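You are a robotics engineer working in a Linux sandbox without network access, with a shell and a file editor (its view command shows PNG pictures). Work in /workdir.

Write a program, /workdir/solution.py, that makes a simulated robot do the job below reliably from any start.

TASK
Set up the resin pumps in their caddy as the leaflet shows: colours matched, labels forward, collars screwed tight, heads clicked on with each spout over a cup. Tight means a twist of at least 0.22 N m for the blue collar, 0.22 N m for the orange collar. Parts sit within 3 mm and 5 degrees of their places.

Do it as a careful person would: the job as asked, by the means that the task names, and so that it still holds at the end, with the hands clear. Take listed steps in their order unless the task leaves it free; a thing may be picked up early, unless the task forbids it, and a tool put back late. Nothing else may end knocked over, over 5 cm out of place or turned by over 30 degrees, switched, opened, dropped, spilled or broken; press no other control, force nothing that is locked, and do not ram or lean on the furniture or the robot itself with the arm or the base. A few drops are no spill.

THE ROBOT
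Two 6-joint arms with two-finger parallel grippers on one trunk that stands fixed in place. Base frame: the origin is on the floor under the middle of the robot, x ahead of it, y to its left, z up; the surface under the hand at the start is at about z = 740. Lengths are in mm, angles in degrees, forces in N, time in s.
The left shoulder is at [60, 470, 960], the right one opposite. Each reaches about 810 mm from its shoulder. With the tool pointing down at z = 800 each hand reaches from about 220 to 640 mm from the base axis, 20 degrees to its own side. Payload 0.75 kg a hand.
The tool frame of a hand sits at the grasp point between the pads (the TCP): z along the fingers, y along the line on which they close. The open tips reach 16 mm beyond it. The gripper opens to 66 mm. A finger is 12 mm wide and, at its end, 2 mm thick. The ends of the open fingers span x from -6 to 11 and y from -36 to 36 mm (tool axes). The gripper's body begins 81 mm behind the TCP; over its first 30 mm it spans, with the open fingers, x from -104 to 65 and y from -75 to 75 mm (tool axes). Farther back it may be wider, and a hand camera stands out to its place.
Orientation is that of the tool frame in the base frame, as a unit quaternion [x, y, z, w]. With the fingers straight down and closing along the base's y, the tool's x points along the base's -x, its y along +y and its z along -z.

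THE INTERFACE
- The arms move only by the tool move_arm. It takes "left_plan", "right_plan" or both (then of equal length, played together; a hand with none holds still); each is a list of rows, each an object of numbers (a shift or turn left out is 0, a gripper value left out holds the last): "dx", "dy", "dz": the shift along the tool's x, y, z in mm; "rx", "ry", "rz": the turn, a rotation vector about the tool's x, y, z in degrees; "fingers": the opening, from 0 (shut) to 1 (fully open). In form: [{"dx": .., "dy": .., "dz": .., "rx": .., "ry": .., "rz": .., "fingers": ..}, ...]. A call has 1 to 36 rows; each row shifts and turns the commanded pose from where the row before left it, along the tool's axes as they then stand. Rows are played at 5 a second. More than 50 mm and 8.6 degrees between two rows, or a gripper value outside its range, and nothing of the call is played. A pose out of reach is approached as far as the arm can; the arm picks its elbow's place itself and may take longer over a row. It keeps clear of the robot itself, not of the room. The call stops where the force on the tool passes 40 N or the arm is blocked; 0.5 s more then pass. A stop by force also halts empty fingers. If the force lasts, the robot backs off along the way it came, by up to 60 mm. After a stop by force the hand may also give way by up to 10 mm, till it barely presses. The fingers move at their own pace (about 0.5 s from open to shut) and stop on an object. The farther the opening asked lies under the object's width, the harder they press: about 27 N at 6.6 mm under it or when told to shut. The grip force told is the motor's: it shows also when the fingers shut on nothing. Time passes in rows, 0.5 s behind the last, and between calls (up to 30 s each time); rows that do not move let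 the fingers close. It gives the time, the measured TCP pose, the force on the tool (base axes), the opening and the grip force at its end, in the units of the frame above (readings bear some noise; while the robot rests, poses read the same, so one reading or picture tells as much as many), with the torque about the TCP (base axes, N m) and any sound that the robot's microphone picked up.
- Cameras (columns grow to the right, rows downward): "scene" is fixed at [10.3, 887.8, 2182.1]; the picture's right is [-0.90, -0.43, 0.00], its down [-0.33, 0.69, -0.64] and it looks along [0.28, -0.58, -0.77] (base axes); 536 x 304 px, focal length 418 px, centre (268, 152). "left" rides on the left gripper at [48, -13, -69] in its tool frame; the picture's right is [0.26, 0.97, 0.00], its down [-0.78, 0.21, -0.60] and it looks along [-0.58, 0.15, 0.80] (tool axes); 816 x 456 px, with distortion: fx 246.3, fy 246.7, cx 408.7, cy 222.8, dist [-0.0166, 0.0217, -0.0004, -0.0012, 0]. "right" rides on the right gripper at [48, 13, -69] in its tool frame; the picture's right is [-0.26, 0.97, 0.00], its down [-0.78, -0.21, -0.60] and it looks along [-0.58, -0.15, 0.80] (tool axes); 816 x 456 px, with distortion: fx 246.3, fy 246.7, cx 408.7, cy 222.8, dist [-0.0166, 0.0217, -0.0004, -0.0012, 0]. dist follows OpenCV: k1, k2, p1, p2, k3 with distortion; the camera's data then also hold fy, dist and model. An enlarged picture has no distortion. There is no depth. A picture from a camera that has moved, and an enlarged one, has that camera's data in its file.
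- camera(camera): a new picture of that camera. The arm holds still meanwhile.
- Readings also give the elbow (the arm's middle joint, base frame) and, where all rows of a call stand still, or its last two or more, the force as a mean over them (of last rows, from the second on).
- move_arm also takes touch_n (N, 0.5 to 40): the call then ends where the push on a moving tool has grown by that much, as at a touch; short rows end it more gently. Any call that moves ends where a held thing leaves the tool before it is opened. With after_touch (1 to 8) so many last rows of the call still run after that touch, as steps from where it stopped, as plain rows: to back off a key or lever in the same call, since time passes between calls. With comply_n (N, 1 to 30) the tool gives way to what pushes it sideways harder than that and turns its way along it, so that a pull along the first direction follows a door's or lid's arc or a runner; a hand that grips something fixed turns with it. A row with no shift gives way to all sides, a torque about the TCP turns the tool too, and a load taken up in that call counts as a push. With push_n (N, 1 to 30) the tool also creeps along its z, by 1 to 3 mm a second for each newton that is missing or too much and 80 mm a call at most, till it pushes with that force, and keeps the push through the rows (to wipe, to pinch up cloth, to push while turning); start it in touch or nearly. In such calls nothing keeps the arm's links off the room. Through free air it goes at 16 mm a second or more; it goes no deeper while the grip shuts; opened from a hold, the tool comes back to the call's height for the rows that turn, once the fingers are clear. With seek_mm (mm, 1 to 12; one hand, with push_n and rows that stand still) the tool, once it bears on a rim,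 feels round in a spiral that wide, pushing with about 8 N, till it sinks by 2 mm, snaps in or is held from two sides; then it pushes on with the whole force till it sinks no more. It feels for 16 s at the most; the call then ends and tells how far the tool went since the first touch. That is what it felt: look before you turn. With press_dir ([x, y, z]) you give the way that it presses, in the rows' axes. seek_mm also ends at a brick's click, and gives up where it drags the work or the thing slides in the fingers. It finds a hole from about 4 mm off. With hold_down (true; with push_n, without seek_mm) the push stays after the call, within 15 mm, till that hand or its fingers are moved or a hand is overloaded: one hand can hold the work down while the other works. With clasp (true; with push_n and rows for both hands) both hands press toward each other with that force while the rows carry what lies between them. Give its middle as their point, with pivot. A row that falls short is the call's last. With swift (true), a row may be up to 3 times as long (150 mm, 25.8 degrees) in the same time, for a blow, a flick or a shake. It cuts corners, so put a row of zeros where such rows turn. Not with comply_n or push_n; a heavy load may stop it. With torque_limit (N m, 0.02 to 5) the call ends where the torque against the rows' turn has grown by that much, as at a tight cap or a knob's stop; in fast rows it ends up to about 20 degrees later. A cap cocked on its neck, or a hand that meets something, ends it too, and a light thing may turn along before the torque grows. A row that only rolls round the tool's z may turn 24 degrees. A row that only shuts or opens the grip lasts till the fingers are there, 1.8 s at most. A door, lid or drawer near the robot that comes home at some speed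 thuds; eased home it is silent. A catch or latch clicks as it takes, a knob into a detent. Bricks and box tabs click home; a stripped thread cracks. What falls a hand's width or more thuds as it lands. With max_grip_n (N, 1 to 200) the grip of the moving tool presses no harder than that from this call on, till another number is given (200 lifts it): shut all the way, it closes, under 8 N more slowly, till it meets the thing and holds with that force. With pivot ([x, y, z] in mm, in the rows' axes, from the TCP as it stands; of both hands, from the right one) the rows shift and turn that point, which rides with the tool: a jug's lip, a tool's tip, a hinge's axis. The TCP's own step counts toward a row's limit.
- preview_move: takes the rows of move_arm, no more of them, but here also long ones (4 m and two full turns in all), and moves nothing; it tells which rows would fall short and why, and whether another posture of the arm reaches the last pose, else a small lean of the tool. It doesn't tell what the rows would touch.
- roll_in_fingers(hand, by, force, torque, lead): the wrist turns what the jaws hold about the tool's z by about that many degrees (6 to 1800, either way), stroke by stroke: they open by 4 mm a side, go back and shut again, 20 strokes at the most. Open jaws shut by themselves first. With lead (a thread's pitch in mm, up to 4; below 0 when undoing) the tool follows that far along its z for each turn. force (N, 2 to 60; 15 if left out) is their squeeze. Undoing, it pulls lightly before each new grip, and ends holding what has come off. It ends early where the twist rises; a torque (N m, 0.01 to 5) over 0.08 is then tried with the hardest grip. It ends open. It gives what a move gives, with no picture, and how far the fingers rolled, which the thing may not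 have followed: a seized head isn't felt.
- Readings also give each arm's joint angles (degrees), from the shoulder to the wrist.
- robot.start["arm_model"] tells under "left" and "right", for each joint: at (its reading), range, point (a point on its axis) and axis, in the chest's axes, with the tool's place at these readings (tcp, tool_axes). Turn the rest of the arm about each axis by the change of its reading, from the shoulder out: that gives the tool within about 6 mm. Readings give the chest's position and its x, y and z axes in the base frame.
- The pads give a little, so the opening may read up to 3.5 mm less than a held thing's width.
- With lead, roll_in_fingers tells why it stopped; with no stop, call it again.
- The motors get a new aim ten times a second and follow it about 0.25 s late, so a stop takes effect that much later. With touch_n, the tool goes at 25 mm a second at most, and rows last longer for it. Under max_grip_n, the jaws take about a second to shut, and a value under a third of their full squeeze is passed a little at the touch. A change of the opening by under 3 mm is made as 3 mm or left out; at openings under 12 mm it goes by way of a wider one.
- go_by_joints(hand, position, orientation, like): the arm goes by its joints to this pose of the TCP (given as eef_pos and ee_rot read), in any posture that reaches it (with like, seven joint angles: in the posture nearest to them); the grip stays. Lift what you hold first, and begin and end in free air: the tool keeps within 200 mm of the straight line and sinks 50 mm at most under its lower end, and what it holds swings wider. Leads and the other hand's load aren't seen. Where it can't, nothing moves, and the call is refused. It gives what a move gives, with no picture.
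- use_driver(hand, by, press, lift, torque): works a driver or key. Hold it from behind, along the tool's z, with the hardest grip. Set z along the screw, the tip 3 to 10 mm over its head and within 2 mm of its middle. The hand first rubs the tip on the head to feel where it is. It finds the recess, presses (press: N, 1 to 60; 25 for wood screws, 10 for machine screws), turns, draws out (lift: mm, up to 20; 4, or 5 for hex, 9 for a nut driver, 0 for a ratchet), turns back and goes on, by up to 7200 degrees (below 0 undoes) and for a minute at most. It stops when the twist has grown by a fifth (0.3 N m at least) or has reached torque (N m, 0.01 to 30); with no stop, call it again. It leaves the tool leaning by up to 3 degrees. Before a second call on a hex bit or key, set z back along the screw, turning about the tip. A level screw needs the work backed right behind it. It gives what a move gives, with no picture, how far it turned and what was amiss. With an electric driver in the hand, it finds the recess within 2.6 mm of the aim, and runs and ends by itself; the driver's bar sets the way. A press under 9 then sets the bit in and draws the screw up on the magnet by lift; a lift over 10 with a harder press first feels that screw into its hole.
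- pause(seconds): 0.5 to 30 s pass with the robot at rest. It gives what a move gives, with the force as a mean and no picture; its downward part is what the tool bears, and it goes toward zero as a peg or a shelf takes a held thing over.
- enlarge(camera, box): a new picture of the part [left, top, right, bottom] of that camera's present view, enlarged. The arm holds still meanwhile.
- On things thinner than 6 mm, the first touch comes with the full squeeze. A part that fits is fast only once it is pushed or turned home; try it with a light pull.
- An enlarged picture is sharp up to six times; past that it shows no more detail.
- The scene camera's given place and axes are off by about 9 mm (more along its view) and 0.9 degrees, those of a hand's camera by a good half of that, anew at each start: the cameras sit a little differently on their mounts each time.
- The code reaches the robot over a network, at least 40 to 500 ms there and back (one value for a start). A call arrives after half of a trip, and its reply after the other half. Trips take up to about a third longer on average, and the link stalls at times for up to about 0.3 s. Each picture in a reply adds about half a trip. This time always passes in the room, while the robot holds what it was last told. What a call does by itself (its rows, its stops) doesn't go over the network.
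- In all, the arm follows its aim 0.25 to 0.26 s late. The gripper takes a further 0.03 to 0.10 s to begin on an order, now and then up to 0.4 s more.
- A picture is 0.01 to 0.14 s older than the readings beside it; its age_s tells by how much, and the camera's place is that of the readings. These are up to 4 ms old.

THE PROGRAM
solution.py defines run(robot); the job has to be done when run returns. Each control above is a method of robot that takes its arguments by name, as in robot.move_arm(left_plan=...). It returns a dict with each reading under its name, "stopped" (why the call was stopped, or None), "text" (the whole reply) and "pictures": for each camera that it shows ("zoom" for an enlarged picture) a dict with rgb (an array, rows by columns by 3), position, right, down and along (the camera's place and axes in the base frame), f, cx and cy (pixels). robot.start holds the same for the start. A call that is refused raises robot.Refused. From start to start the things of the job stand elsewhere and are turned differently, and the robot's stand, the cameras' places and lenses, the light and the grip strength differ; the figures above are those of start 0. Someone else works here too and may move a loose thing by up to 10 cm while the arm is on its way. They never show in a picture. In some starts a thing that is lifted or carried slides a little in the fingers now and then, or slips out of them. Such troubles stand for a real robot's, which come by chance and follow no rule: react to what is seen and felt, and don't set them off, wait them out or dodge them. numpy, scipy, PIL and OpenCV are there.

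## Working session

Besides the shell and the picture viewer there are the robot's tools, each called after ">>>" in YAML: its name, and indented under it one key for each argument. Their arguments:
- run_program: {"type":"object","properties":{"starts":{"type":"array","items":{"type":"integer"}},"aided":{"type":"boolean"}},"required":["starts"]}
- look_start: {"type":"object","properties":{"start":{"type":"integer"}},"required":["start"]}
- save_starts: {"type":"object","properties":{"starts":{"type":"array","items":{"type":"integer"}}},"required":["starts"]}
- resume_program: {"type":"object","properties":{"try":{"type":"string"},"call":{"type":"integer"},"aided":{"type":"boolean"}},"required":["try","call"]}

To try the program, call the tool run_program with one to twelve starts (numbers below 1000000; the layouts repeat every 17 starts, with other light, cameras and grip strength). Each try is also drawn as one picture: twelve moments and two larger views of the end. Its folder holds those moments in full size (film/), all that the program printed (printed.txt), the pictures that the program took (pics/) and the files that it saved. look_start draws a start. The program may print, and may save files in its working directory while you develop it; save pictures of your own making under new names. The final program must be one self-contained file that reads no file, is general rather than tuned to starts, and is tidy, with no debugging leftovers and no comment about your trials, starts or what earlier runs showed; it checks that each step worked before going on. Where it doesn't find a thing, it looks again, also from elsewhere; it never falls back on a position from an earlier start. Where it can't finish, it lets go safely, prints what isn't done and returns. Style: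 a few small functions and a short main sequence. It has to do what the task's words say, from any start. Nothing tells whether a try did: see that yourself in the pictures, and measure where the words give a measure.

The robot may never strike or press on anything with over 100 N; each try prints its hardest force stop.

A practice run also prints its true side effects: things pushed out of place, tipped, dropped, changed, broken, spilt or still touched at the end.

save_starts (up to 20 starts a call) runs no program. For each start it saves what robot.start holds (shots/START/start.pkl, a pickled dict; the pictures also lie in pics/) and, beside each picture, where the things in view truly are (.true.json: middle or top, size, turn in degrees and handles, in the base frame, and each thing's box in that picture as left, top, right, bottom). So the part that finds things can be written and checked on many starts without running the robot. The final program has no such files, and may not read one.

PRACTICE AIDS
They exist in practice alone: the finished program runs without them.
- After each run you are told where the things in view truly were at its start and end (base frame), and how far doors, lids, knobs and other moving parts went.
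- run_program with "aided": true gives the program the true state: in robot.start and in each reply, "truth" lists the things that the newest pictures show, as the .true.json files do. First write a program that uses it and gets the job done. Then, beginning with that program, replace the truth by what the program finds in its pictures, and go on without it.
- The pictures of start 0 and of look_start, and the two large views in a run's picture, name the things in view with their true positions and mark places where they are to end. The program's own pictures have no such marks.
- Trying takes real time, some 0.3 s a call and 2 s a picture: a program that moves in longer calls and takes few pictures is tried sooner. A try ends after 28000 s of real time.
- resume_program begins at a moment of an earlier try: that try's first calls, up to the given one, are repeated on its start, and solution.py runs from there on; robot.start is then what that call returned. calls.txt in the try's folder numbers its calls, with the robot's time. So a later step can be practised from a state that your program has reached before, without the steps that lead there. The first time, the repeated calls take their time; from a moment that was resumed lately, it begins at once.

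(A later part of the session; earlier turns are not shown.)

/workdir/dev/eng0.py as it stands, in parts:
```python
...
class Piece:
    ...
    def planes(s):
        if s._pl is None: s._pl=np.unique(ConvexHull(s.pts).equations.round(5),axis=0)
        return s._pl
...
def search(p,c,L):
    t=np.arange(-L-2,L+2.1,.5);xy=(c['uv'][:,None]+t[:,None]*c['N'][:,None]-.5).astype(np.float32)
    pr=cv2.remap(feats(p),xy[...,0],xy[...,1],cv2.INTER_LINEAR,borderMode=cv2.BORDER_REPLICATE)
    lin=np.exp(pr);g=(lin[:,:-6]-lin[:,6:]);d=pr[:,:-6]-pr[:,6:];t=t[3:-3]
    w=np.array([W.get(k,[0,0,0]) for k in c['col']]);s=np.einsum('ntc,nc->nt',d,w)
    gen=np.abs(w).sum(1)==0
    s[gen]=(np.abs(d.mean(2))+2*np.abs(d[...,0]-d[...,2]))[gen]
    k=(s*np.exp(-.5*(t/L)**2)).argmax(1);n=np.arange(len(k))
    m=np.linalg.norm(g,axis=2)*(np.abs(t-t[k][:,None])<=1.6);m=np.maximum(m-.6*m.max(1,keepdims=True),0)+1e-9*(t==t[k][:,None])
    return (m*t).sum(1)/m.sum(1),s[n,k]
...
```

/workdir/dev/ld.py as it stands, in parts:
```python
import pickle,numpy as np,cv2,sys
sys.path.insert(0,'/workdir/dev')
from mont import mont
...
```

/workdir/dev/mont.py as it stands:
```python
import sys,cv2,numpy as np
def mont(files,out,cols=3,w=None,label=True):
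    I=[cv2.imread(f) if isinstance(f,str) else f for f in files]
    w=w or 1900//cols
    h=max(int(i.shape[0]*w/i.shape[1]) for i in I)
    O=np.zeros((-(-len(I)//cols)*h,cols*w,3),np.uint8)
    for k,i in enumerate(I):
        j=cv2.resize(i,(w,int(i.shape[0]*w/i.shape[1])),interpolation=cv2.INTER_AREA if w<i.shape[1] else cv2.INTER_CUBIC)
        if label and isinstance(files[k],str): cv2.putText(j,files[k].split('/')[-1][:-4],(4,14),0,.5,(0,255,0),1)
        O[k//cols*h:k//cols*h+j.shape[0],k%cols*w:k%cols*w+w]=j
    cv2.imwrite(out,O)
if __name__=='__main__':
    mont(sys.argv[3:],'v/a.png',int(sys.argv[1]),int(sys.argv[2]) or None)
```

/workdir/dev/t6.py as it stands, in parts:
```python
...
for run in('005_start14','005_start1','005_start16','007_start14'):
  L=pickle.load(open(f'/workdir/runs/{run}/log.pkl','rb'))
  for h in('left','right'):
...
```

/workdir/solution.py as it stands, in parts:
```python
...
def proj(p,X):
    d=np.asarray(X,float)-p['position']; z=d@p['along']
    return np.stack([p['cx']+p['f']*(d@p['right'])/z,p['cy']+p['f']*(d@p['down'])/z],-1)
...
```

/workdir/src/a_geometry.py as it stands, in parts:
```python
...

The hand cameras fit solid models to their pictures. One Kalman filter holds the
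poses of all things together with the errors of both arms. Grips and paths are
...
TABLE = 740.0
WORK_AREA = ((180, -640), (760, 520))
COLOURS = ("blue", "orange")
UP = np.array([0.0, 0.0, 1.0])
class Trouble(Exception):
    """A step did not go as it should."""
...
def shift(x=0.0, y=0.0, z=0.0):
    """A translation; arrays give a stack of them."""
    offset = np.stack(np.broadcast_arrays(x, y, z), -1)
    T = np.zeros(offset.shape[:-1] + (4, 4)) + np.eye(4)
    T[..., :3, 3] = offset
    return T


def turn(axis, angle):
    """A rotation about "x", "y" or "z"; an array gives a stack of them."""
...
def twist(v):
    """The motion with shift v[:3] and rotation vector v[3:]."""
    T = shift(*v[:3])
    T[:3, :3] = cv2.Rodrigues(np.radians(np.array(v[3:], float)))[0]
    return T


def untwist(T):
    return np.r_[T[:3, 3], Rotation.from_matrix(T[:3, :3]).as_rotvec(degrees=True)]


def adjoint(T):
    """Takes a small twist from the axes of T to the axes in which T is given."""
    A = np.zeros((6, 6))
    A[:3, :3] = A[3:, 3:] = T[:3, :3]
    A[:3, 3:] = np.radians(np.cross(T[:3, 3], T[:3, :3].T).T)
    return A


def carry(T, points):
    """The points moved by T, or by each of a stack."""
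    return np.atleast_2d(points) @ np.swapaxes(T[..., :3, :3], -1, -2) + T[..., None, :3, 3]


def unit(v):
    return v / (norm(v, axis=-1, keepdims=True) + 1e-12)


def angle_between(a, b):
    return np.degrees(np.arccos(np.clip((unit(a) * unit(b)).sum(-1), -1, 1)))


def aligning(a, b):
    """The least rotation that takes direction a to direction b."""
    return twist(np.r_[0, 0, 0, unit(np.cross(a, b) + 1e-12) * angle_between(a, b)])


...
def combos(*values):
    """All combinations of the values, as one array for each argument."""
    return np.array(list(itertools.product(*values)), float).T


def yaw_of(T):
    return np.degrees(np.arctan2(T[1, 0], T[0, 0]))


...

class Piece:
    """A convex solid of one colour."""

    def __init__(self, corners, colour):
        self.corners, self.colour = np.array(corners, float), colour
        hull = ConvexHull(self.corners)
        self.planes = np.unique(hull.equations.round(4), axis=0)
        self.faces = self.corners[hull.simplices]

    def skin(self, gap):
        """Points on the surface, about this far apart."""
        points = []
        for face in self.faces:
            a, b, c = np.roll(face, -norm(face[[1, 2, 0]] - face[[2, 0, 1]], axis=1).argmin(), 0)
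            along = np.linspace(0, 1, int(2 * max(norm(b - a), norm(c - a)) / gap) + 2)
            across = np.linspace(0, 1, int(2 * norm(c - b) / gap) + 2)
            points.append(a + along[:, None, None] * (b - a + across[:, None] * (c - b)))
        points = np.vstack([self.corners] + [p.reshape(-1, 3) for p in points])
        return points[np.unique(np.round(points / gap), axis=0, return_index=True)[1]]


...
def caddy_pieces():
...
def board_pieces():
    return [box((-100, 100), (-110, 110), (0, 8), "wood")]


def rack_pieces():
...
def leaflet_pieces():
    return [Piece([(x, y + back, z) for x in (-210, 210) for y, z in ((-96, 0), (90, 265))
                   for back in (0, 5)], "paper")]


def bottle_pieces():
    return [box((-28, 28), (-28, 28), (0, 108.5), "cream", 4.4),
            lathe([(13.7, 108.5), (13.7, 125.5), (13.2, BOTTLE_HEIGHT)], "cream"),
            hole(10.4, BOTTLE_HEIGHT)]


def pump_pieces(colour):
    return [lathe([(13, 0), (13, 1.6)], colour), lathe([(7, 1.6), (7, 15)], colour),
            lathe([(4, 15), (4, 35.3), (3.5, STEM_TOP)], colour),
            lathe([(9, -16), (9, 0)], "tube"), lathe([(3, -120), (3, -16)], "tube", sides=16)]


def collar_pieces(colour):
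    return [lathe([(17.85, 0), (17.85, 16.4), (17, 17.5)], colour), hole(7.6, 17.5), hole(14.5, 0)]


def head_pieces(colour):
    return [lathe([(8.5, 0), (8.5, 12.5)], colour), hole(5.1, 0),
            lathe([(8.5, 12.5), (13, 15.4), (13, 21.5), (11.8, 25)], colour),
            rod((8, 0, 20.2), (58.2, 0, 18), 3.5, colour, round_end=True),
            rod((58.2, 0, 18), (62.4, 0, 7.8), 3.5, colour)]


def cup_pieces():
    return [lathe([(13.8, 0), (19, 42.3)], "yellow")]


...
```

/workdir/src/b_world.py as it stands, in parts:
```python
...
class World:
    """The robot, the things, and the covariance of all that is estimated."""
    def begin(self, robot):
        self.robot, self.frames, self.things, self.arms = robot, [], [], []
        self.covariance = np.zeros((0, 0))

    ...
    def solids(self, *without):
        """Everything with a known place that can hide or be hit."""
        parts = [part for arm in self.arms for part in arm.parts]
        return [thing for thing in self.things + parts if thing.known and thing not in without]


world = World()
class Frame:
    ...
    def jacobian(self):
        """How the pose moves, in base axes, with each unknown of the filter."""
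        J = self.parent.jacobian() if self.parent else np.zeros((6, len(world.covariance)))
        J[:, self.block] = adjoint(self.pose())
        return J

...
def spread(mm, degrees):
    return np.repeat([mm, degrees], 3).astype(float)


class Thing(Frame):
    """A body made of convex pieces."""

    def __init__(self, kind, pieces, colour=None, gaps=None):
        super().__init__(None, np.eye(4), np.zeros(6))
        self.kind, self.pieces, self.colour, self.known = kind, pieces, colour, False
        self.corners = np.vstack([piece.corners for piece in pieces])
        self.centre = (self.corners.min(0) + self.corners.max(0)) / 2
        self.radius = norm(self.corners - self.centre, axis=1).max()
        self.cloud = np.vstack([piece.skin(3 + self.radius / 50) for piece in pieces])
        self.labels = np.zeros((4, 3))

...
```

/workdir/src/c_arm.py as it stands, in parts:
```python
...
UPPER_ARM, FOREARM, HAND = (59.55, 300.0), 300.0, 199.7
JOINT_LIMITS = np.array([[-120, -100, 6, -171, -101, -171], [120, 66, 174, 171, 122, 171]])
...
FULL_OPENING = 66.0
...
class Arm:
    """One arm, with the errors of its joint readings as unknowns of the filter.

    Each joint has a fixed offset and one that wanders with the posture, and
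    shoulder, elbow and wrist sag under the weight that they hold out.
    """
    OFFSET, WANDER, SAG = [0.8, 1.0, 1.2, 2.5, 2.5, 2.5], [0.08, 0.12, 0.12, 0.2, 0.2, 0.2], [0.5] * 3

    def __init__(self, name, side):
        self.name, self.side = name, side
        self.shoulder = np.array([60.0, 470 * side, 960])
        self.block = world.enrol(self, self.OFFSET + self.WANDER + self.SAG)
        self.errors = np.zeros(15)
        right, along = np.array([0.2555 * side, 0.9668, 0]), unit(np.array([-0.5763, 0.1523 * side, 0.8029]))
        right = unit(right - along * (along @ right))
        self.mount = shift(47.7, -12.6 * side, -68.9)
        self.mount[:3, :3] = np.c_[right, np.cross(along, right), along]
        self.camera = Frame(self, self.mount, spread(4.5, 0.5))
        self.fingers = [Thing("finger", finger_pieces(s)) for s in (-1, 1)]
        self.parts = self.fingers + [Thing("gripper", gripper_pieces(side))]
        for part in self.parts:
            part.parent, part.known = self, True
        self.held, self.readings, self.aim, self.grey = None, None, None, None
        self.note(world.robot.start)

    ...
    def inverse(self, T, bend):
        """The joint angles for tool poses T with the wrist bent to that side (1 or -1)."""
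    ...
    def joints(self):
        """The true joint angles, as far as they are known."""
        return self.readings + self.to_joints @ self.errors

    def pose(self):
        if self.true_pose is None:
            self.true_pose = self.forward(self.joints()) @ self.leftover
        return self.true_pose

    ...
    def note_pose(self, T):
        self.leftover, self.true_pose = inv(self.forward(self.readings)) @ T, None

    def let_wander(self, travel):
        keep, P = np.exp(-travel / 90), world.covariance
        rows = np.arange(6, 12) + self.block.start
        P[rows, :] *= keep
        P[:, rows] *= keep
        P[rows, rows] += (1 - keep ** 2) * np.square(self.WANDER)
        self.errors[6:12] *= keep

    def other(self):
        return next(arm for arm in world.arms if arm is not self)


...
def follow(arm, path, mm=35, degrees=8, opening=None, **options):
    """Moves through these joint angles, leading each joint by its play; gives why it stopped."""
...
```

```bash
cd /workdir; cat > src/d_vision.py <<'E'
# ---------------------------------------------------------------- pictures

# Weights on the logarithms of red, green and blue that grow towards the inside of each colour.
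EDGE_WEIGHTS = {"blue": (-1, 0, 1), "orange": (1.6, -1.6, 0), "yellow": (-0.5, 1.5, -1), "wood": (1, 0, -1),
                "white": (0.25, 0.25, 0.25), "dark": (-0.25, -0.25, -0.25), "hole": (-0.25, -0.25, -0.25),
                "finger": (-0.25, -0.25, -0.25)}
GOOD_FIT = 0.55


def ramp(value, low, high):
    return np.clip((value - low) / (high - low), 0, 1)


class Picture:
    """A pinhole picture from a hand camera, kept as logarithms less those of the table's grey."""

    def __init__(self, arm, logs, f, centre, turned=np.eye(4)):
        self.arm, self.logs, self.f, self.centre, self.turned = arm, logs, f, np.array(centre), turned
        self.size = np.array(logs.shape[1::-1])

    def pose(self):
        return self.arm.camera.pose() @ self.turned

    def eye(self):
        return self.pose()[:3, 3]

    def pixels(self, points):
        local = carry(inv(self.pose()), points)
        return local[:, :2] / np.maximum(local[:, 2:], 5) * self.f + self.centre

    def rays(self, pixels):
        return unit(np.c_[(pixels - self.centre) / self.f, np.ones(len(pixels))]) @ self.pose()[:3, :3].T

    def holds(self, pixels):
        return np.all((pixels > 3) & (pixels < self.size - 4), axis=-1)

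    def grid(self, step=1):
        return np.stack(np.meshgrid(*(np.arange(0, n, step) + 0.5 for n in self.size)), -1)

    def sample(self, pixels):
        x, y = np.moveaxis(pixels - 0.5, -1, 0).astype(np.float32)
        return cv2.remap(self.logs, x, y, cv2.INTER_LINEAR, borderMode=cv2.BORDER_REPLICATE)

    def towards(self, spot, pitch, size):
        """A small picture aimed at a spot, with this many mm a pixel there, and where it is valid."""
        local = carry(inv(self.pose()), spot)[0]
        view = Picture(self.arm, np.zeros((size, size)), norm(local) / pitch, (size / 2, size / 2), aligning(UP, local))
        pixels = self.pixels(self.eye() + 100 * view.rays(view.grid(0.5).reshape(-1, 2) - 0.25))
        pixels = pixels.reshape(2 * size, 2 * size, 2)
        view.logs = cv2.resize(self.sample(pixels), (size, size), interpolation=cv2.INTER_AREA)
        return view, self.holds(pixels[::2, ::2])


def share(logs, colour):
    """How surely pixels show this colour, from 0 to 1."""
    red, yellow, light = logs[..., 0] - logs[..., 1], logs[..., 1] - logs[..., 2], logs.mean(-1)
    dull = ramp(np.abs(red) + np.abs(yellow), 0.42, 0.3)
    if colour == "blue":
        return ramp(-red - yellow, 0.25, 0.45)
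    if colour == "orange":
        return ramp(red, 0.43, 0.6)
    if colour == "yellow":
        return ramp(yellow - 2 * red, 0.3, 0.55)
    if colour == "wood":
        return ramp(red + yellow, 0.33, 0.48) * ramp(red, 0.6, 0.45) * ramp(red, 0.08, 0.16)
    if colour == "dark":
        return dull * ramp(light, -0.45, -0.75)
    if colour == "cream":
        return dull * ramp(yellow, 0.03, 0.09) * ramp(light, -1.3, -0.9)
    if colour == "paper":
        return ramp(np.abs(red) + np.abs(yellow) + np.maximum(light, 0) / 2, 0.06, 0.16)
    return dull * ramp(light, -0.5, -0.2)


def logarithms(rgb):
    return np.log(cv2.GaussianBlur(rgb.astype(np.float32), (0, 0), 0.8) + 10)


def table_grey(picture):
    """The commonest dull and light colour over the work area."""
    pixels = picture.grid(4)
    spots = on_level(picture.eye(), picture.rays(pixels.reshape(-1, 2)), TABLE)
    logs = cv2.blur(picture.sample(pixels), (3, 3)).reshape(-1, 3)[in_work_area(spots)]
    logs = logs[(np.ptp(logs, axis=1) < 0.33) & (logs.mean(1) > np.percentile(logs.mean(1), 90) - 0.6)]
    tints = np.diff(logs)
    tree = cKDTree(tints)
    commonest = tints[tree.query_ball_point(tints, 0.025, return_length=True).argmax()]
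    return np.median(logs[tree.query_ball_point(commonest, 0.04)], axis=0)


def on_level(origin, rays, height):
    return origin + rays * (height - origin[2]) / np.minimum(rays[:, 2:], -1e-3)


def in_work_area(points):
    return np.all((points[..., :2] > WORK_AREA[0]) & (points[..., :2] < WORK_AREA[1]), axis=-1)


def photograph(arm, points):
    """An enlarged picture from this hand's camera that takes in these points, as far as it can."""
    view = world.robot.start["pictures"][arm.name]
    whole = Picture(arm, view["rgb"], view["f"], (view["cx"], view["cy"]))
    pixels = whole.pixels(points).clip(0, whole.size)
    zoom = np.clip(((np.ptp(pixels, axis=0) + 16) / whole.size).max(), 1 / 6, 1)
    corner = ((pixels.min(0) + pixels.max(0) - zoom * whole.size) / 2).clip(0, (1 - zoom) * whole.size)
    frame = np.r_[corner, corner + zoom * whole.size].round().astype(int).tolist()
    data = world.robot.enlarge(camera=arm.name, box=frame)["pictures"]["zoom"]
    place = shift(*data["position"])
    place[:3, :3] = Rotation.from_matrix(np.c_[data["right"], data["down"], data["along"]]).as_matrix()
    arm.note_pose(place @ inv(arm.mount))
    picture = Picture(arm, logarithms(data["rgb"]), data["f"], (data["cx"], data["cy"]))
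    if arm.grey is None:
        arm.grey = table_grey(picture)
    picture.logs -= arm.grey
    return picture


def cast(origin, rays, bodies):
    """For each ray: how far it is to the first piece of the (thing, pose) pairs, and that piece's colour."""
    depth, colour = np.full(len(rays), np.inf), np.full(len(rays), "", "U6")
    for thing, T in bodies:
        start, ways = carry(inv(T), origin)[0], rays @ T[:3, :3]
        near = np.flatnonzero(passes(start, ways, thing))
        for piece in thing.pieces if len(near) else ():
            chosen = near[passes(start, ways[near], piece)]
            slope = ways[chosen] @ piece.planes[:, :3].T + 1e-12
            meet = -(piece.planes[:, :3] @ start + piece.planes[:, 3]) / slope
            enter, leave = np.where(slope < 0, meet, 0).max(1), np.where(slope > 0, meet, np.inf).min(1)
            hit = (enter < leave) & (enter > 0) & (enter < depth[chosen])
            depth[chosen[hit]], colour[chosen[hit]] = enter[hit], piece.colour
    return depth, colour


def passes(start, ways, body):
    """Which rays go through the ball around a thing or piece."""
    offset = body.centre - start
    return np.maximum(ways @ offset, 0) ** 2 > offset @ offset - body.radius ** 2


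def posed(things):
    return [(thing, thing.pose()) for thing in things]


# ---------------------------------------------------------------- fitting a model to edges

def outline(picture, thing, T):
    """Samples along the outline of each piece: points of the thing, pixels, normals and colours."""
    hulls = []
    for piece in thing.pieces:
        pixels = picture.pixels(carry(T, piece.corners))
        ring = cv2.convexHull(pixels.astype(np.float32), returnPoints=False)[:, 0]
        edges = pixels[np.roll(ring, -1)] - pixels[ring]
        if piece.colour != "robot":
            hulls.append((piece, ring, edges, np.r_[0, np.cumsum(norm(edges, axis=1) + 1e-9)]))
    step = max(3, sum(hull[3][-1] for hull in hulls) / 700)
    points, normals, colours = [], [], []
    for piece, ring, edges, way in hulls:
        index, part = np.divmod(np.interp(np.arange(step / 2, way[-1], step), way, np.arange(len(way))), 1)
        index, part = index.astype(int), part[:, None]
        points.append(piece.corners[ring[index]] * (1 - part) + piece.corners[np.roll(ring, -1)[index]] * part)
        normals.append(unit(edges[index, ::-1] * (1, -1)))
        colours += [piece.colour] * len(index)
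    points = np.vstack(points)
    return points, picture.pixels(carry(T, points)), np.vstack(normals), np.array(colours)


def visible_outline(picture, thing, T, others):
    """The samples that show as an edge, the colours beyond them, and their share of all such samples."""
    points, pixels, normals, colours = outline(picture, thing, T)
    eye, distance = picture.eye(), norm(carry(T, points) - picture.eye(), axis=1)
    inward, outward = picture.rays(pixels - 1.2 * normals), picture.rays(pixels + 2.5 * normals)
    (inner, inside), (outer, beyond) = cast(eye, inward, [(thing, T)]), cast(eye, outward, [(thing, T)])
    edge = (inside == colours) & (beyond != colours) & (beyond != "robot") & (outer > distance - 1.5)
    shown = edge & picture.holds(pixels)
    for offset in (-5, 0, 5):
        chosen = np.flatnonzero(shown)
        depth, colour = cast(eye, picture.rays(pixels[chosen] + offset * normals[chosen]), others)
        alike = (colour == colours[chosen]) & (depth < outer[chosen]) & (offset > 0)
        shown[chosen[alike | (depth < np.minimum(distance, inner)[chosen] - 2)]] = False
    return points[shown], pixels[shown], normals[shown], colours[shown], beyond[shown], shown.sum() / max(edge.sum(), 1)


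def nearest_edges(picture, pixels, normals, colours, beyond, reach):
    """Along each normal: how far off the best edge of the right kind lies, and how strong it is."""
    offsets = np.arange(-reach - 2, reach + 2.1, 0.5)
    profile = picture.sample(pixels[:, None] + offsets[:, None] * normals[:, None])
    offsets, drop = offsets[3:-3], profile[:, :-6] - profile[:, 6:]
    inner, outer = (np.array([EDGE_WEIGHTS.get(c, (0, 0, 0)) for c in names]) for names in (colours, beyond))
    score = np.einsum("ntc,nc->nt", drop, inner)
    holes, plain = colours == "hole", ~inner.any(1)
    score[holes] = np.maximum(score, -np.einsum("ntc,nc->nt", drop, outer))[holes]
    score[plain] = (np.abs(drop.mean(2)) + 2 * np.abs(drop[..., 0] - drop[..., 2]))[plain]
    best = (score * np.exp(-0.5 * (offsets / reach) ** 2)).argmax(1)
    slope = norm(np.exp(profile[:, :-6]) - np.exp(profile[:, 6:]), axis=2) + 1e-9
    slope *= np.abs(offsets - offsets[best, None]) <= 1.6
    weight = np.maximum(slope - 0.6 * slope.max(1, keepdims=True), 0)
    return weight @ offsets / weight.sum(1), score[np.arange(len(best)), best]


def edge_slopes(picture, T, points, normals):
    """How far each sample moves along its normal with a twist of the thing."""
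    relative = inv(picture.pose()) @ T
    local = carry(relative, points)
    by_shift = np.c_[normals, -(normals * local[:, :2]).sum(1) / local[:, 2]] * picture.f / local[:, 2:]
    by_shift = by_shift @ relative[:3, :3]
    return np.c_[by_shift, np.radians(np.cross(points, by_shift))]


class Fit:
    """A thing's pose as the edges of one picture give it, starting from a guess with that covariance."""

    def __init__(self, picture, thing, guess, covariance):
        self.picture, self.thing, self.T, self.quality, self.seen = picture, thing, guess, 0.0, 0.0
        others, prior = posed(world.solids(thing)), inv(covariance + np.diag(spread(0.01, 0.01)))
        depth = max(carry(inv(picture.pose()) @ guess, thing.centre)[0, 2], 30)
        blur, reach = max(0.7, 0.25 * picture.f / depth), None
        for _ in range(8):
            points, pixels, normals, *colours, self.seen = visible_outline(picture, thing, self.T, others)
            if len(points) < 20:
                self.quality = self.seen = 0.0
                return
            if reach is None:
                J = edge_slopes(picture, self.T, points, normals)
                reach = np.clip(2.5 * np.sqrt(((J @ covariance) * J).sum(1).mean()), 4 * blur, 36)
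            offset, strength = nearest_edges(picture, pixels, normals, *colours, reach)
            edges, trust = pixels + offset[:, None] * normals, ramp(strength, 0.03, 0.15)
            for step in range(4):
                misfit = ((picture.pixels(carry(self.T, points)) - edges) * normals).sum(1)
                J, scale = edge_slopes(picture, self.T, points, normals), max(blur, reach / (1.5 + step))
                weight = trust / (1 + (misfit / scale) ** 2) ** 2 * min(1, 40 / len(points)) / scale ** 2
                pull = (J.T * weight) @ misfit + prior @ untwist(inv(guess) @ self.T)
                change = -np.linalg.solve((J.T * weight) @ J + prior, pull)
                self.T = self.T @ twist(change)
            misfit = misfit + J @ change
            if reach <= 3 * blur:
                break
            reach = max(3 * blur, reach * 0.62)
        self.quality = np.mean(trust / (1 + (misfit / (1.5 * blur)) ** 4))
        Q, self.slopes = np.linalg.qr(J * np.sqrt(weight)[:, None])
        self.misfit, self.relative = Q.T @ (misfit * np.sqrt(weight)), inv(picture.pose()) @ self.T
        self.noise = np.eye(6) + self.slopes @ np.diag(spread(0.15, 0.1) ** 2) @ self.slopes.T

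    def residual(self):
        change = untwist(inv(self.picture.pose() @ self.relative) @ self.thing.pose())
        return self.misfit + self.slopes @ change, self.slopes @ relative_jacobian(self.picture, self.thing)

    def surprise(self):
        """How badly the fit agrees with what is believed: about 6 if it does."""
        misfit, H = self.residual()
        return misfit @ np.linalg.solve(H @ world.covariance @ H.T + self.noise, misfit)


def relative_jacobian(picture, thing):
    return adjoint(inv(thing.pose())) @ (thing.jacobian() - picture.arm.camera.jacobian())


def fit_expected(picture, thing, slack=1.0):
    H = relative_jacobian(picture, thing)
    return Fit(picture, thing, thing.pose(), H @ world.covariance @ H.T + np.diag(spread(slack, slack) ** 2))


def track(picture, thing):
    """Refines what is believed by a thing that shows where it is expected; tells whether it does."""
    fit = fit_expected(picture, thing, 0.5)
    if fit.quality < GOOD_FIT or fit.seen < 0.2 or fit.surprise() > 40:
        return False
    world.fuse(fit.residual, fit.noise)
    return True


E
cat > src/f_plan.py <<'E'
# ---------------------------------------------------------------- reach and clearance

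def probes(parts):
    """Balls (x, y, z, radius) that cover the parts: fine on the fingertips, coarse elsewhere."""
    balls = []
    for piece in (piece for part in parts for piece in part.pieces):
        gap, radius = (6, 0.5) if piece.colour == "finger" else (20, 7)
        balls += [(*point, radius) for point in piece.skin(gap)]
    return np.array(balls)


class Room:
    """What one arm has to keep clear of, leaving out the things named."""

    def __init__(self, arm, *without):
        self.arm = arm
        things = world.solids(*arm.parts, arm.held, *without)
        elbow, wrist = (T[:3, 3] for T in arm.other().links(arm.other().joints())[2:4])
        clouds = [carry(thing.pose(), thing.cloud) for thing in things] + [np.linspace(elbow, wrist, 20)]
        self.tree = cKDTree(np.vstack(clouds), balanced_tree=False, compact_nodes=False)

    def gaps(self, points, radii=0.0, limit=40.0):
        """The least clearance, up to limit, of each stack of balls."""
        near = self.tree.query(points, distance_upper_bound=limit + np.max(radii))[0]
        walls = np.minimum(points[..., 2] - TABLE, 720 - np.abs(points[..., 1]))
        return np.minimum((np.minimum(near, walls) - radii).min(-1), limit)

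    def clearance(self, q, opening, load=None, limit=40.0):
        """The clearance of the arm, and of a load given as points in the tool frame, at each q."""
        links, balls = self.arm.links(q), hand_balls(self.arm, opening)
        if load is not None:
            balls = np.vstack([balls, np.c_[load, np.ones(len(load))]])
        forearm = carry(links[2], np.linspace((0, 0, 0), (FOREARM, 0, 0), 7))
        return np.minimum(self.gaps(carry(links[-1], balls[:, :3]), balls[:, 3], limit), self.gaps(forearm, 45, limit))


def hand_balls(arm, opening):
    if arm.balls is None:
        arm.balls = [probes([part]) for part in arm.parts]
    return np.vstack([balls + (0, side * opening / 2, 0, 0) for balls, side in zip(arm.balls, (-1, 1, 0))])


def load_points(thing, in_hand):
    return carry(in_hand, thing.cloud[::len(thing.cloud) // 150 + 1]) if thing else None


def strain(q):
    """How awkward a posture is for fine work: 0 at ease, infinite where it will not do."""
    room = np.minimum(q - JOINT_LIMITS[0], JOINT_LIMITS[1] - q).min(-1)
    bend = np.abs(q[..., 4])
    cost = ramp(room, 25, 0) * 2 + ramp(bend, 35, 12) * 2 + ramp(q[..., 2], 55, 22) * 2 + ramp(np.abs(q[..., 3]), 60, 170)
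    return np.where((room > 0) & (bend > 12) & (q[..., 2] > 22), cost, np.inf)


def travel(a, b):
    return norm((a - b) * (1, 1, 1, 0.7, 0.7, 0.5), axis=-1)


def postures(arm, *stages):
    """For stacks of poses that follow each other closely: the best joint angles of each, and their strain."""
    q = np.array([[arm.inverse(T, bend) for T in stages] for bend in (1, -1)])
    cost = strain(q).max(1)
    cost[np.abs(np.diff(q, axis=1)).max((1, 3), initial=0) > 60] = np.inf
    best, each = cost.argmin(0), np.arange(cost.shape[1])
    return np.swapaxes(q[best, :, each], 0, 1), cost[best, each]


def route(arm, goal, opening):
    """Joint angles that lead clear of everything to goal, rising on the way where that is needed."""
    start, room = arm.joints(), Room(arm)
    load = load_points(arm.held, arm.held and arm.held.local)
    ends = room.clearance(np.array([start, goal]), opening, load, 25)
    raised = [np.array([0, -lift, 0.3 * lift, 0, 0, 0]) for lift in (0, 6, 14, 26, 42)]
    vias = sorted(([start + a, goal + b] for a in raised for b in raised),
                  key=lambda via: travel(via[0], start) + travel(via[1], goal))
    scatter = np.random.default_rng(0).normal(size=(60, 2, 6)) * (12, 12, 15, 25, 25, 25)
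    for via in vias + list(np.array([start, goal]) + raised[3] + scatter):
        stops = np.vstack([start, np.clip(via, *JOINT_LIMITS), goal])
        path = np.vstack([np.linspace(a, b, int(travel(a, b) / 1.5) + 2)[1:] for a, b in zip(stops, stops[1:])])
        need = np.minimum(np.minimum(ends[0] + travel(path, start) - 4, ends[1] + travel(path, goal) - 4), 22)
        if all(np.all(room.clearance(path[k::5], opening, load, 25) >= need[k::5]) for k in range(min(5, len(path)))):
            return path
    raise Trouble(f"no clear way for the {arm.name} arm")


def go(arm, goal, opening=None):
    """Moves to these joint angles; the fingers keep their grip, or take this opening on the way."""
    path = route(arm, goal, max(arm.opening, opening or 0))
    stopped = follow(arm, path, *((28, 6.5) if arm.held else (40, 8.2)), opening=opening)
    if stopped or travel(arm.joints(), goal) > 12:
        raise Trouble(f"the {arm.name} arm did not get there: {stopped}")


def park(arm):
    goal = arm.inverse(shift(270, 480 * arm.side, 1000) @ turn("y", 180), 1)
    if travel(arm.joints(), goal) > 10:
        go(arm, goal)


def viewpoint(arm, target, distance, slant=30, unlike=(), thing=None):
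    """A posture that shows target from about this distance and slant, unlike the directions named."""
    heading, tilt, roll, far = combos(range(0, 360, 20), (3, 18, 32, 46, 60, 72), range(0, 360, 30), (1, 1.3, 1.7, 2.3))
    sight = shift(*target) @ turn("z", heading) @ turn("y", 180 - tilt) @ turn("z", roll) @ shift(z=-distance * far)
    (q,), cost = postures(arm, sight @ turn("x", -22) @ inv(arm.camera.local))
    cost = cost / 2 + np.abs(tilt - slant) / 15 + (far - 1) * 3 + travel(q, arm.joints()) / 70
    for direction in unlike:
        cost += 4 * ramp(angle_between(sight[:, :3, 2], direction), 50, 0)
    room, load = Room(arm), load_points(arm.held, arm.held and arm.held.local)
    marks = carry(thing.pose(), thing.cloud[::len(thing.cloud) // 30 + 1]) if thing else np.array([target])
    others = posed(world.solids(thing, arm.held, *arm.parts))
    order = [k for k in np.argsort(cost) if np.isfinite(cost[k])][:400]
    best, least = None, np.inf
    for k in order:
        if cost[k] < least and room.clearance(q[k], FULL_OPENING, load) > 25:
            eye = sight[k, :3, 3]
            hidden = np.mean(cast(eye, unit(marks - eye), others)[0] < norm(marks - eye, axis=1) - 8)
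            if cost[k] + 6 * hidden < least:
                best, least = k, cost[k] + 6 * hidden
    if best is None:
        raise Trouble(f"the {arm.name} camera cannot get a view")
    return q[best]


E
python3 - <<'E'
import re
p='/workdir/src/a_geometry.py';s=open(p).read()
s=s.replace("""        self.faces = self.corners[hull.simplices]
""","""        self.faces = self.corners[hull.simplices]
        self.centre, self.radius = ball_around(self.corners)
""").replace('''class Piece:''','''def ball_around(points):
    centre = (points.min(0) + points.max(0)) / 2
    return centre, norm(points - centre, axis=1).max()


class Piece:''')
open(p,'w').write(s)
p='/workdir/src/b_world.py';s=open(p).read()
s=s.replace("""        self.centre = (self.corners.min(0) + self.corners.max(0)) / 2
        self.radius = norm(self.corners - self.centre, axis=1).max()
""","""        self.centre, self.radius = ball_around(self.corners)
""").replace(", gaps=None","")
open(p,'w').write(s)
p='/workdir/src/c_arm.py';s=open(p).read()
s=s.replace("self.held, self.readings, self.aim, self.grey = None, None, None, None","self.held = self.readings = self.aim = self.grey = self.balls = None")
open(p,'w').write(s)
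E
cat > dev/hook.py <<'E'

# ======================= development hooks (not part of the final program)
import pickle, time, traceback, sys
np.set_printoptions(precision=1, suppress=True, linewidth=200)
DEV = dict(log=open("log.txt", "w"), n=0, truth={}, t0=time.time(), time=0, calls=0)
def log(*a):
    print(f"[{DEV['calls']} t{DEV['time']:.0f}]", *a, file=DEV["log"], flush=True)
def snapshot():
    out = []
    for f in world.frames:
        d = {k: v for k, v in f.__dict__.items() if k in ("local", "known", "colour", "kind", "errors", "readings", "to_joints", "leftover", "opening", "grey", "labels", "name")}
        d["parent"] = world.frames.index(f.parent) if getattr(f, "parent", None) else None
        d["held"] = world.frames.index(f.held) if getattr(f, "held", None) else None
        out.append(d)
    return dict(frames=out, P=world.covariance.astype(np.float64), truth=dict(DEV["truth"]))
class Spy:
    def __init__(s, robot):
        s.robot, s.start, s.Refused = robot, robot.start, robot.Refused
        s.keep(robot.start)
    def keep(s, r):
        ts = r.get("truth") or []
        for name in {t["name"] for t in ts}:
            new = [t for t in ts if t["name"] == name]
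            if name == "dosing cup" and len(new) == 1:
                old = DEV["truth"].get(name, [])
                new += sorted(old, key=lambda t: -norm(np.subtract(t["centre"], new[0]["centre"])))[:len(old) > 1 or (len(old) == 1 and norm(np.subtract(old[0]["centre"], new[0]["centre"])) > 30)]
            DEV["truth"][name] = new
    def __getattr__(s, name):
        def call(**k):
            r = getattr(s.robot, name)(**k)
            DEV["calls"] += 1; DEV["time"] = r.get("time", DEV["time"]); s.keep(r); DEV["reply"] = r
            if name != "enlarge":
                h = k.get("hand") or ("left" if "left_plan" in k else "right")
                extra = r["text"].split("\ntime")[0][:400].replace("\n", " | ") if (r.get("stopped") or name != "move_arm" or "push_n" in k or "short" in r["text"] or "sound" in r["text"]) else ""
                log("   ", name, h, len(k.get(h + "_plan", ())), {a: b for a, b in k.items() if "plan" not in a}, r[h + "_eef_pos"], "F", r[h + "_force"], "w", r[h + "_gripper_width"], r.get("sound", ""), extra)
            return r
        return call
_photograph = photograph
def photograph(arm, points):
    p = _photograph(arm, points); DEV["n"] += 1; p.n = DEV["n"]
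    d = DEV["reply"]["pictures"]["zoom"]
    pickle.dump(dict(snapshot(), jpg=cv2.imencode(".jpg", np.ascontiguousarray(d["rgb"][..., ::-1]), [cv2.IMWRITE_JPEG_QUALITY, 96, cv2.IMWRITE_JPEG_SAMPLING_FACTOR, cv2.IMWRITE_JPEG_SAMPLING_FACTOR_444])[1], f=p.f, centre=p.centre, arm=arm.name, call=DEV["calls"]), open(f"p{p.n:03d}.pkl", "wb"))
    log("PIC", p.n, arm.name, "f", round(p.f))
    return p
TRUE_NAME = {"caddy": "pump caddy", "rack": "pump board", "board": "bottle board", "leaflet": "leaflet", "cup": "dosing cup", "blue bottle": "square resin bottle", "orange bottle": "square hardener bottle", "blue head": "blue pump head", "orange head": "orange pump head"}
def truth_error(thing, T=None):
    T = thing.pose() if T is None else T
    names = ["square resin bottle", "square hardener bottle"] if str(thing) == "bottle" else [TRUE_NAME.get(str(thing), str(thing))]
    ts = [t for n in names for t in DEV["truth"].get(n, [])]
    if not ts: return ""
    m = carry(T, thing.centre)[0]; t = min(ts, key=lambda t: norm(m - t["centre"]))
    return f"err {m - t['centre']} tilt {angle_between(T[:3, 2], UP):.0f}/{t['tilt']} yaw {yaw_of(T):.0f}/{t['yaw']:.0f}"
_fuse = World.fuse
def fuse(self, residual, noise):
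    fit = getattr(residual, "__self__", None)
    if fit is None: return _fuse(self, residual, noise)
    s = fit.surprise(); _fuse(self, residual, noise)
    if fit.thing.kind != "finger": log("  fused", fit.thing, f"q {fit.quality:.2f} seen {fit.seen:.2f} chi {s:.0f}", truth_error(fit.thing))
World.fuse = fuse
_run = run
def run(robot):
    try: _run(Spy(robot))
    except Exception:
        log(traceback.format_exc()); print(traceback.format_exc()[-900:])
    pickle.dump(snapshot(), open("end.pkl", "wb"))
    log("real", round(time.time() - DEV["t0"]), "cpu", round(time.process_time()))
E
cat > build.sh <<'E'
#!/bin/bash
# ./build.sh            final program;  ./build.sh dev [main.py]  with hooks
cd /workdir
if [ -z "$1" ]; then cat src/*.py > solution.py
elif [ -n "$2" ]; then cat src/*.py $2 dev/hook.py > solution.py
else cat src/*.py dev/hook.py > solution.py; fi
python3 -m py_compile solution.py && wc -l solution.py
E
chmod +x build.sh
cat > src/z_main.py <<'E'
def furnish(robot):
    """Sets up the arms and the things to be found."""
    world.begin(robot)
    world.arms += [Arm("left", 1), Arm("right", -1)]
    world.things += [Thing("caddy", caddy_pieces()), Thing("leaflet", leaflet_pieces()),
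                     Thing("rack", rack_pieces()), Thing("board", board_pieces())]
    for colour in COLOURS:
        world.things += [Thing("bottle", bottle_pieces()), Thing("pump", pump_pieces(colour), colour),
                         Thing("collar", collar_pieces(colour), colour), Thing("head", head_pieces(colour), colour),
                         Thing("cup", cup_pieces())]


def run(robot):
    furnish(robot)
E
cat > dev/m_survey.py <<'E'

def run(robot):
    furnish(robot)
    left, right = world.arms
    park(left)
    for arm, spots in ((right, [(540, -70, 330, 25), (540, -70, 260, 45), (430, -330, 330, 15), (590, -330, 330, 30), (450, -500, 330, 15), (600, -500, 330, 30), (720, -60, 420, 45), (250, -100, 330, 10)]),
                       (left, [(540, -70, 330, 25), (540, -70, 260, 45), (450, 130, 360, 15), (620, 130, 360, 30), (450, 320, 360, 15), (620, 320, 360, 30)])):
        for x, y, d, s in spots:
            target = np.array([x, y, TABLE + 10])
            go(arm, viewpoint(arm, target, d, s), FULL_OPENING)
            photograph(arm, target + combos((-130, 130), (-130, 130), (0,)).T)
        park(arm)
E
./build.sh dev dev/m_survey.py
cat > dev/off.py <<'E'
"""offline access to the program: from off import *"""
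import glob,pickle,os,sys,time
for f in sorted(glob.glob('/workdir/src/*.py')): exec(compile(open(f).read(),f,'exec'))
sys.path.insert(0,'/workdir/dev')
from mont import mont
np.set_printoptions(precision=1,suppress=True,linewidth=200)
class Fake:
    Refused=KeyError
    def __init__(s,n=0): s.start=pickle.load(open(f'/workdir/shots/{n}/start.pkl','rb'))
furnish(Fake())
def restore(d):
    for f,v in zip(world.frames,d['frames']):
        v=dict(v);p,h=v.pop('parent'),v.pop('held');f.__dict__.update(v)
        if isinstance(f,Arm): f.held=world.frames[h] if h else None;f.true_pose=None
        else: f.parent=world.frames[p] if p is not None else None
    world.covariance=d['P'].copy()
def pic(run,n,state=True):
    d=pickle.load(open(glob.glob(f'/workdir/runs/{run}')[0]+f'/p{n:03d}.pkl','rb'))
    arm=[a for a in world.arms if a.name==d['arm']][0]
    if state: restore(d)
    else:
        for a in world.arms:
            v=d['frames'][world.frames.index(a)];a.let_wander(norm(v['readings']-a.readings))
            for k in('readings','to_joints','leftover','opening','grey'): setattr(a,k,v[k])
            a.true_pose=None
            for f,s in zip(a.fingers,(-1,1)): f.local=shift(y=s*a.opening/2)
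    im=cv2.imdecode(d['jpg'],1);p=Picture(arm,logarithms(im[...,::-1])-arm.grey,d['f'],d['centre']);p.im=im;p.truth=d['truth'];p.n=n;return p
def draw(p,items=None,im=None,col=(0,255,0)):
    im=p.im.copy() if im is None else im
    for t,T in items or posed(world.solids()):
        if t.kind=='gripper': continue
        for u in visible_outline(p,t,T,posed(world.solids(t)))[1]: cv2.circle(im,(int(u[0]),int(u[1])),1,col,-1)
    cv2.putText(im,str(p.n),(5,25),0,.9,(0,0,255),2);return im
E
cd dev; python3 - <<'E'
from off import *
for a in world.arms:
    print(a.pose()[:3,3],a.leftover[:3,3],a.readings,a.inverse(a.pose(),1),len(hand_balls(a,66)))
    t=time.time();q=viewpoint(a,np.array([540,-70,750.]),330,25);print(q,time.time()-t);p=route(a,q,66);print(len(p),time.time()-t)
print([(str(t),len(t.cloud),round(t.radius)) for t in world.things])
E
```

```text
1005 solution.py
[345.7  66.6 984.4] [ 0.3 -0.4  0.2] [-54.6  29.4  62.1  -0.1  89.9 -54.2] [-54.7  29.5  62.   -0.1  90.  -54.3] 504
[-52.2  33.4  62.3   2.2  57.  -74.5] 0.02047276496887207
20 0.02517247200012207
[ 387.  -275.8 1063.2] [-0.   0.  -0.1] [30.7  4.9 83.4  0.  93.  30.5] [30.7  4.9 83.4  0.1 93.  30.4] 504
[42.6 18.7 83.2 -0.7 57.6 36. ] 0.017902374267578125
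23 0.022490978240966797
[('caddy', 3716, 134), ('leaflet', 3627, 266), ('rack', 3628, 163), ('board', 2590, 149), ('bottle', 1653, 72), ('blue pump', 342, 78), ('blue collar', 472, 20), ('blue head', 390, 40), ('cup', 574, 28), ('bottle', 1653, 72), ('orange pump', 342, 78), ('orange collar', 472, 20), ('orange head', 390, 40), ('cup', 574, 28)]
```

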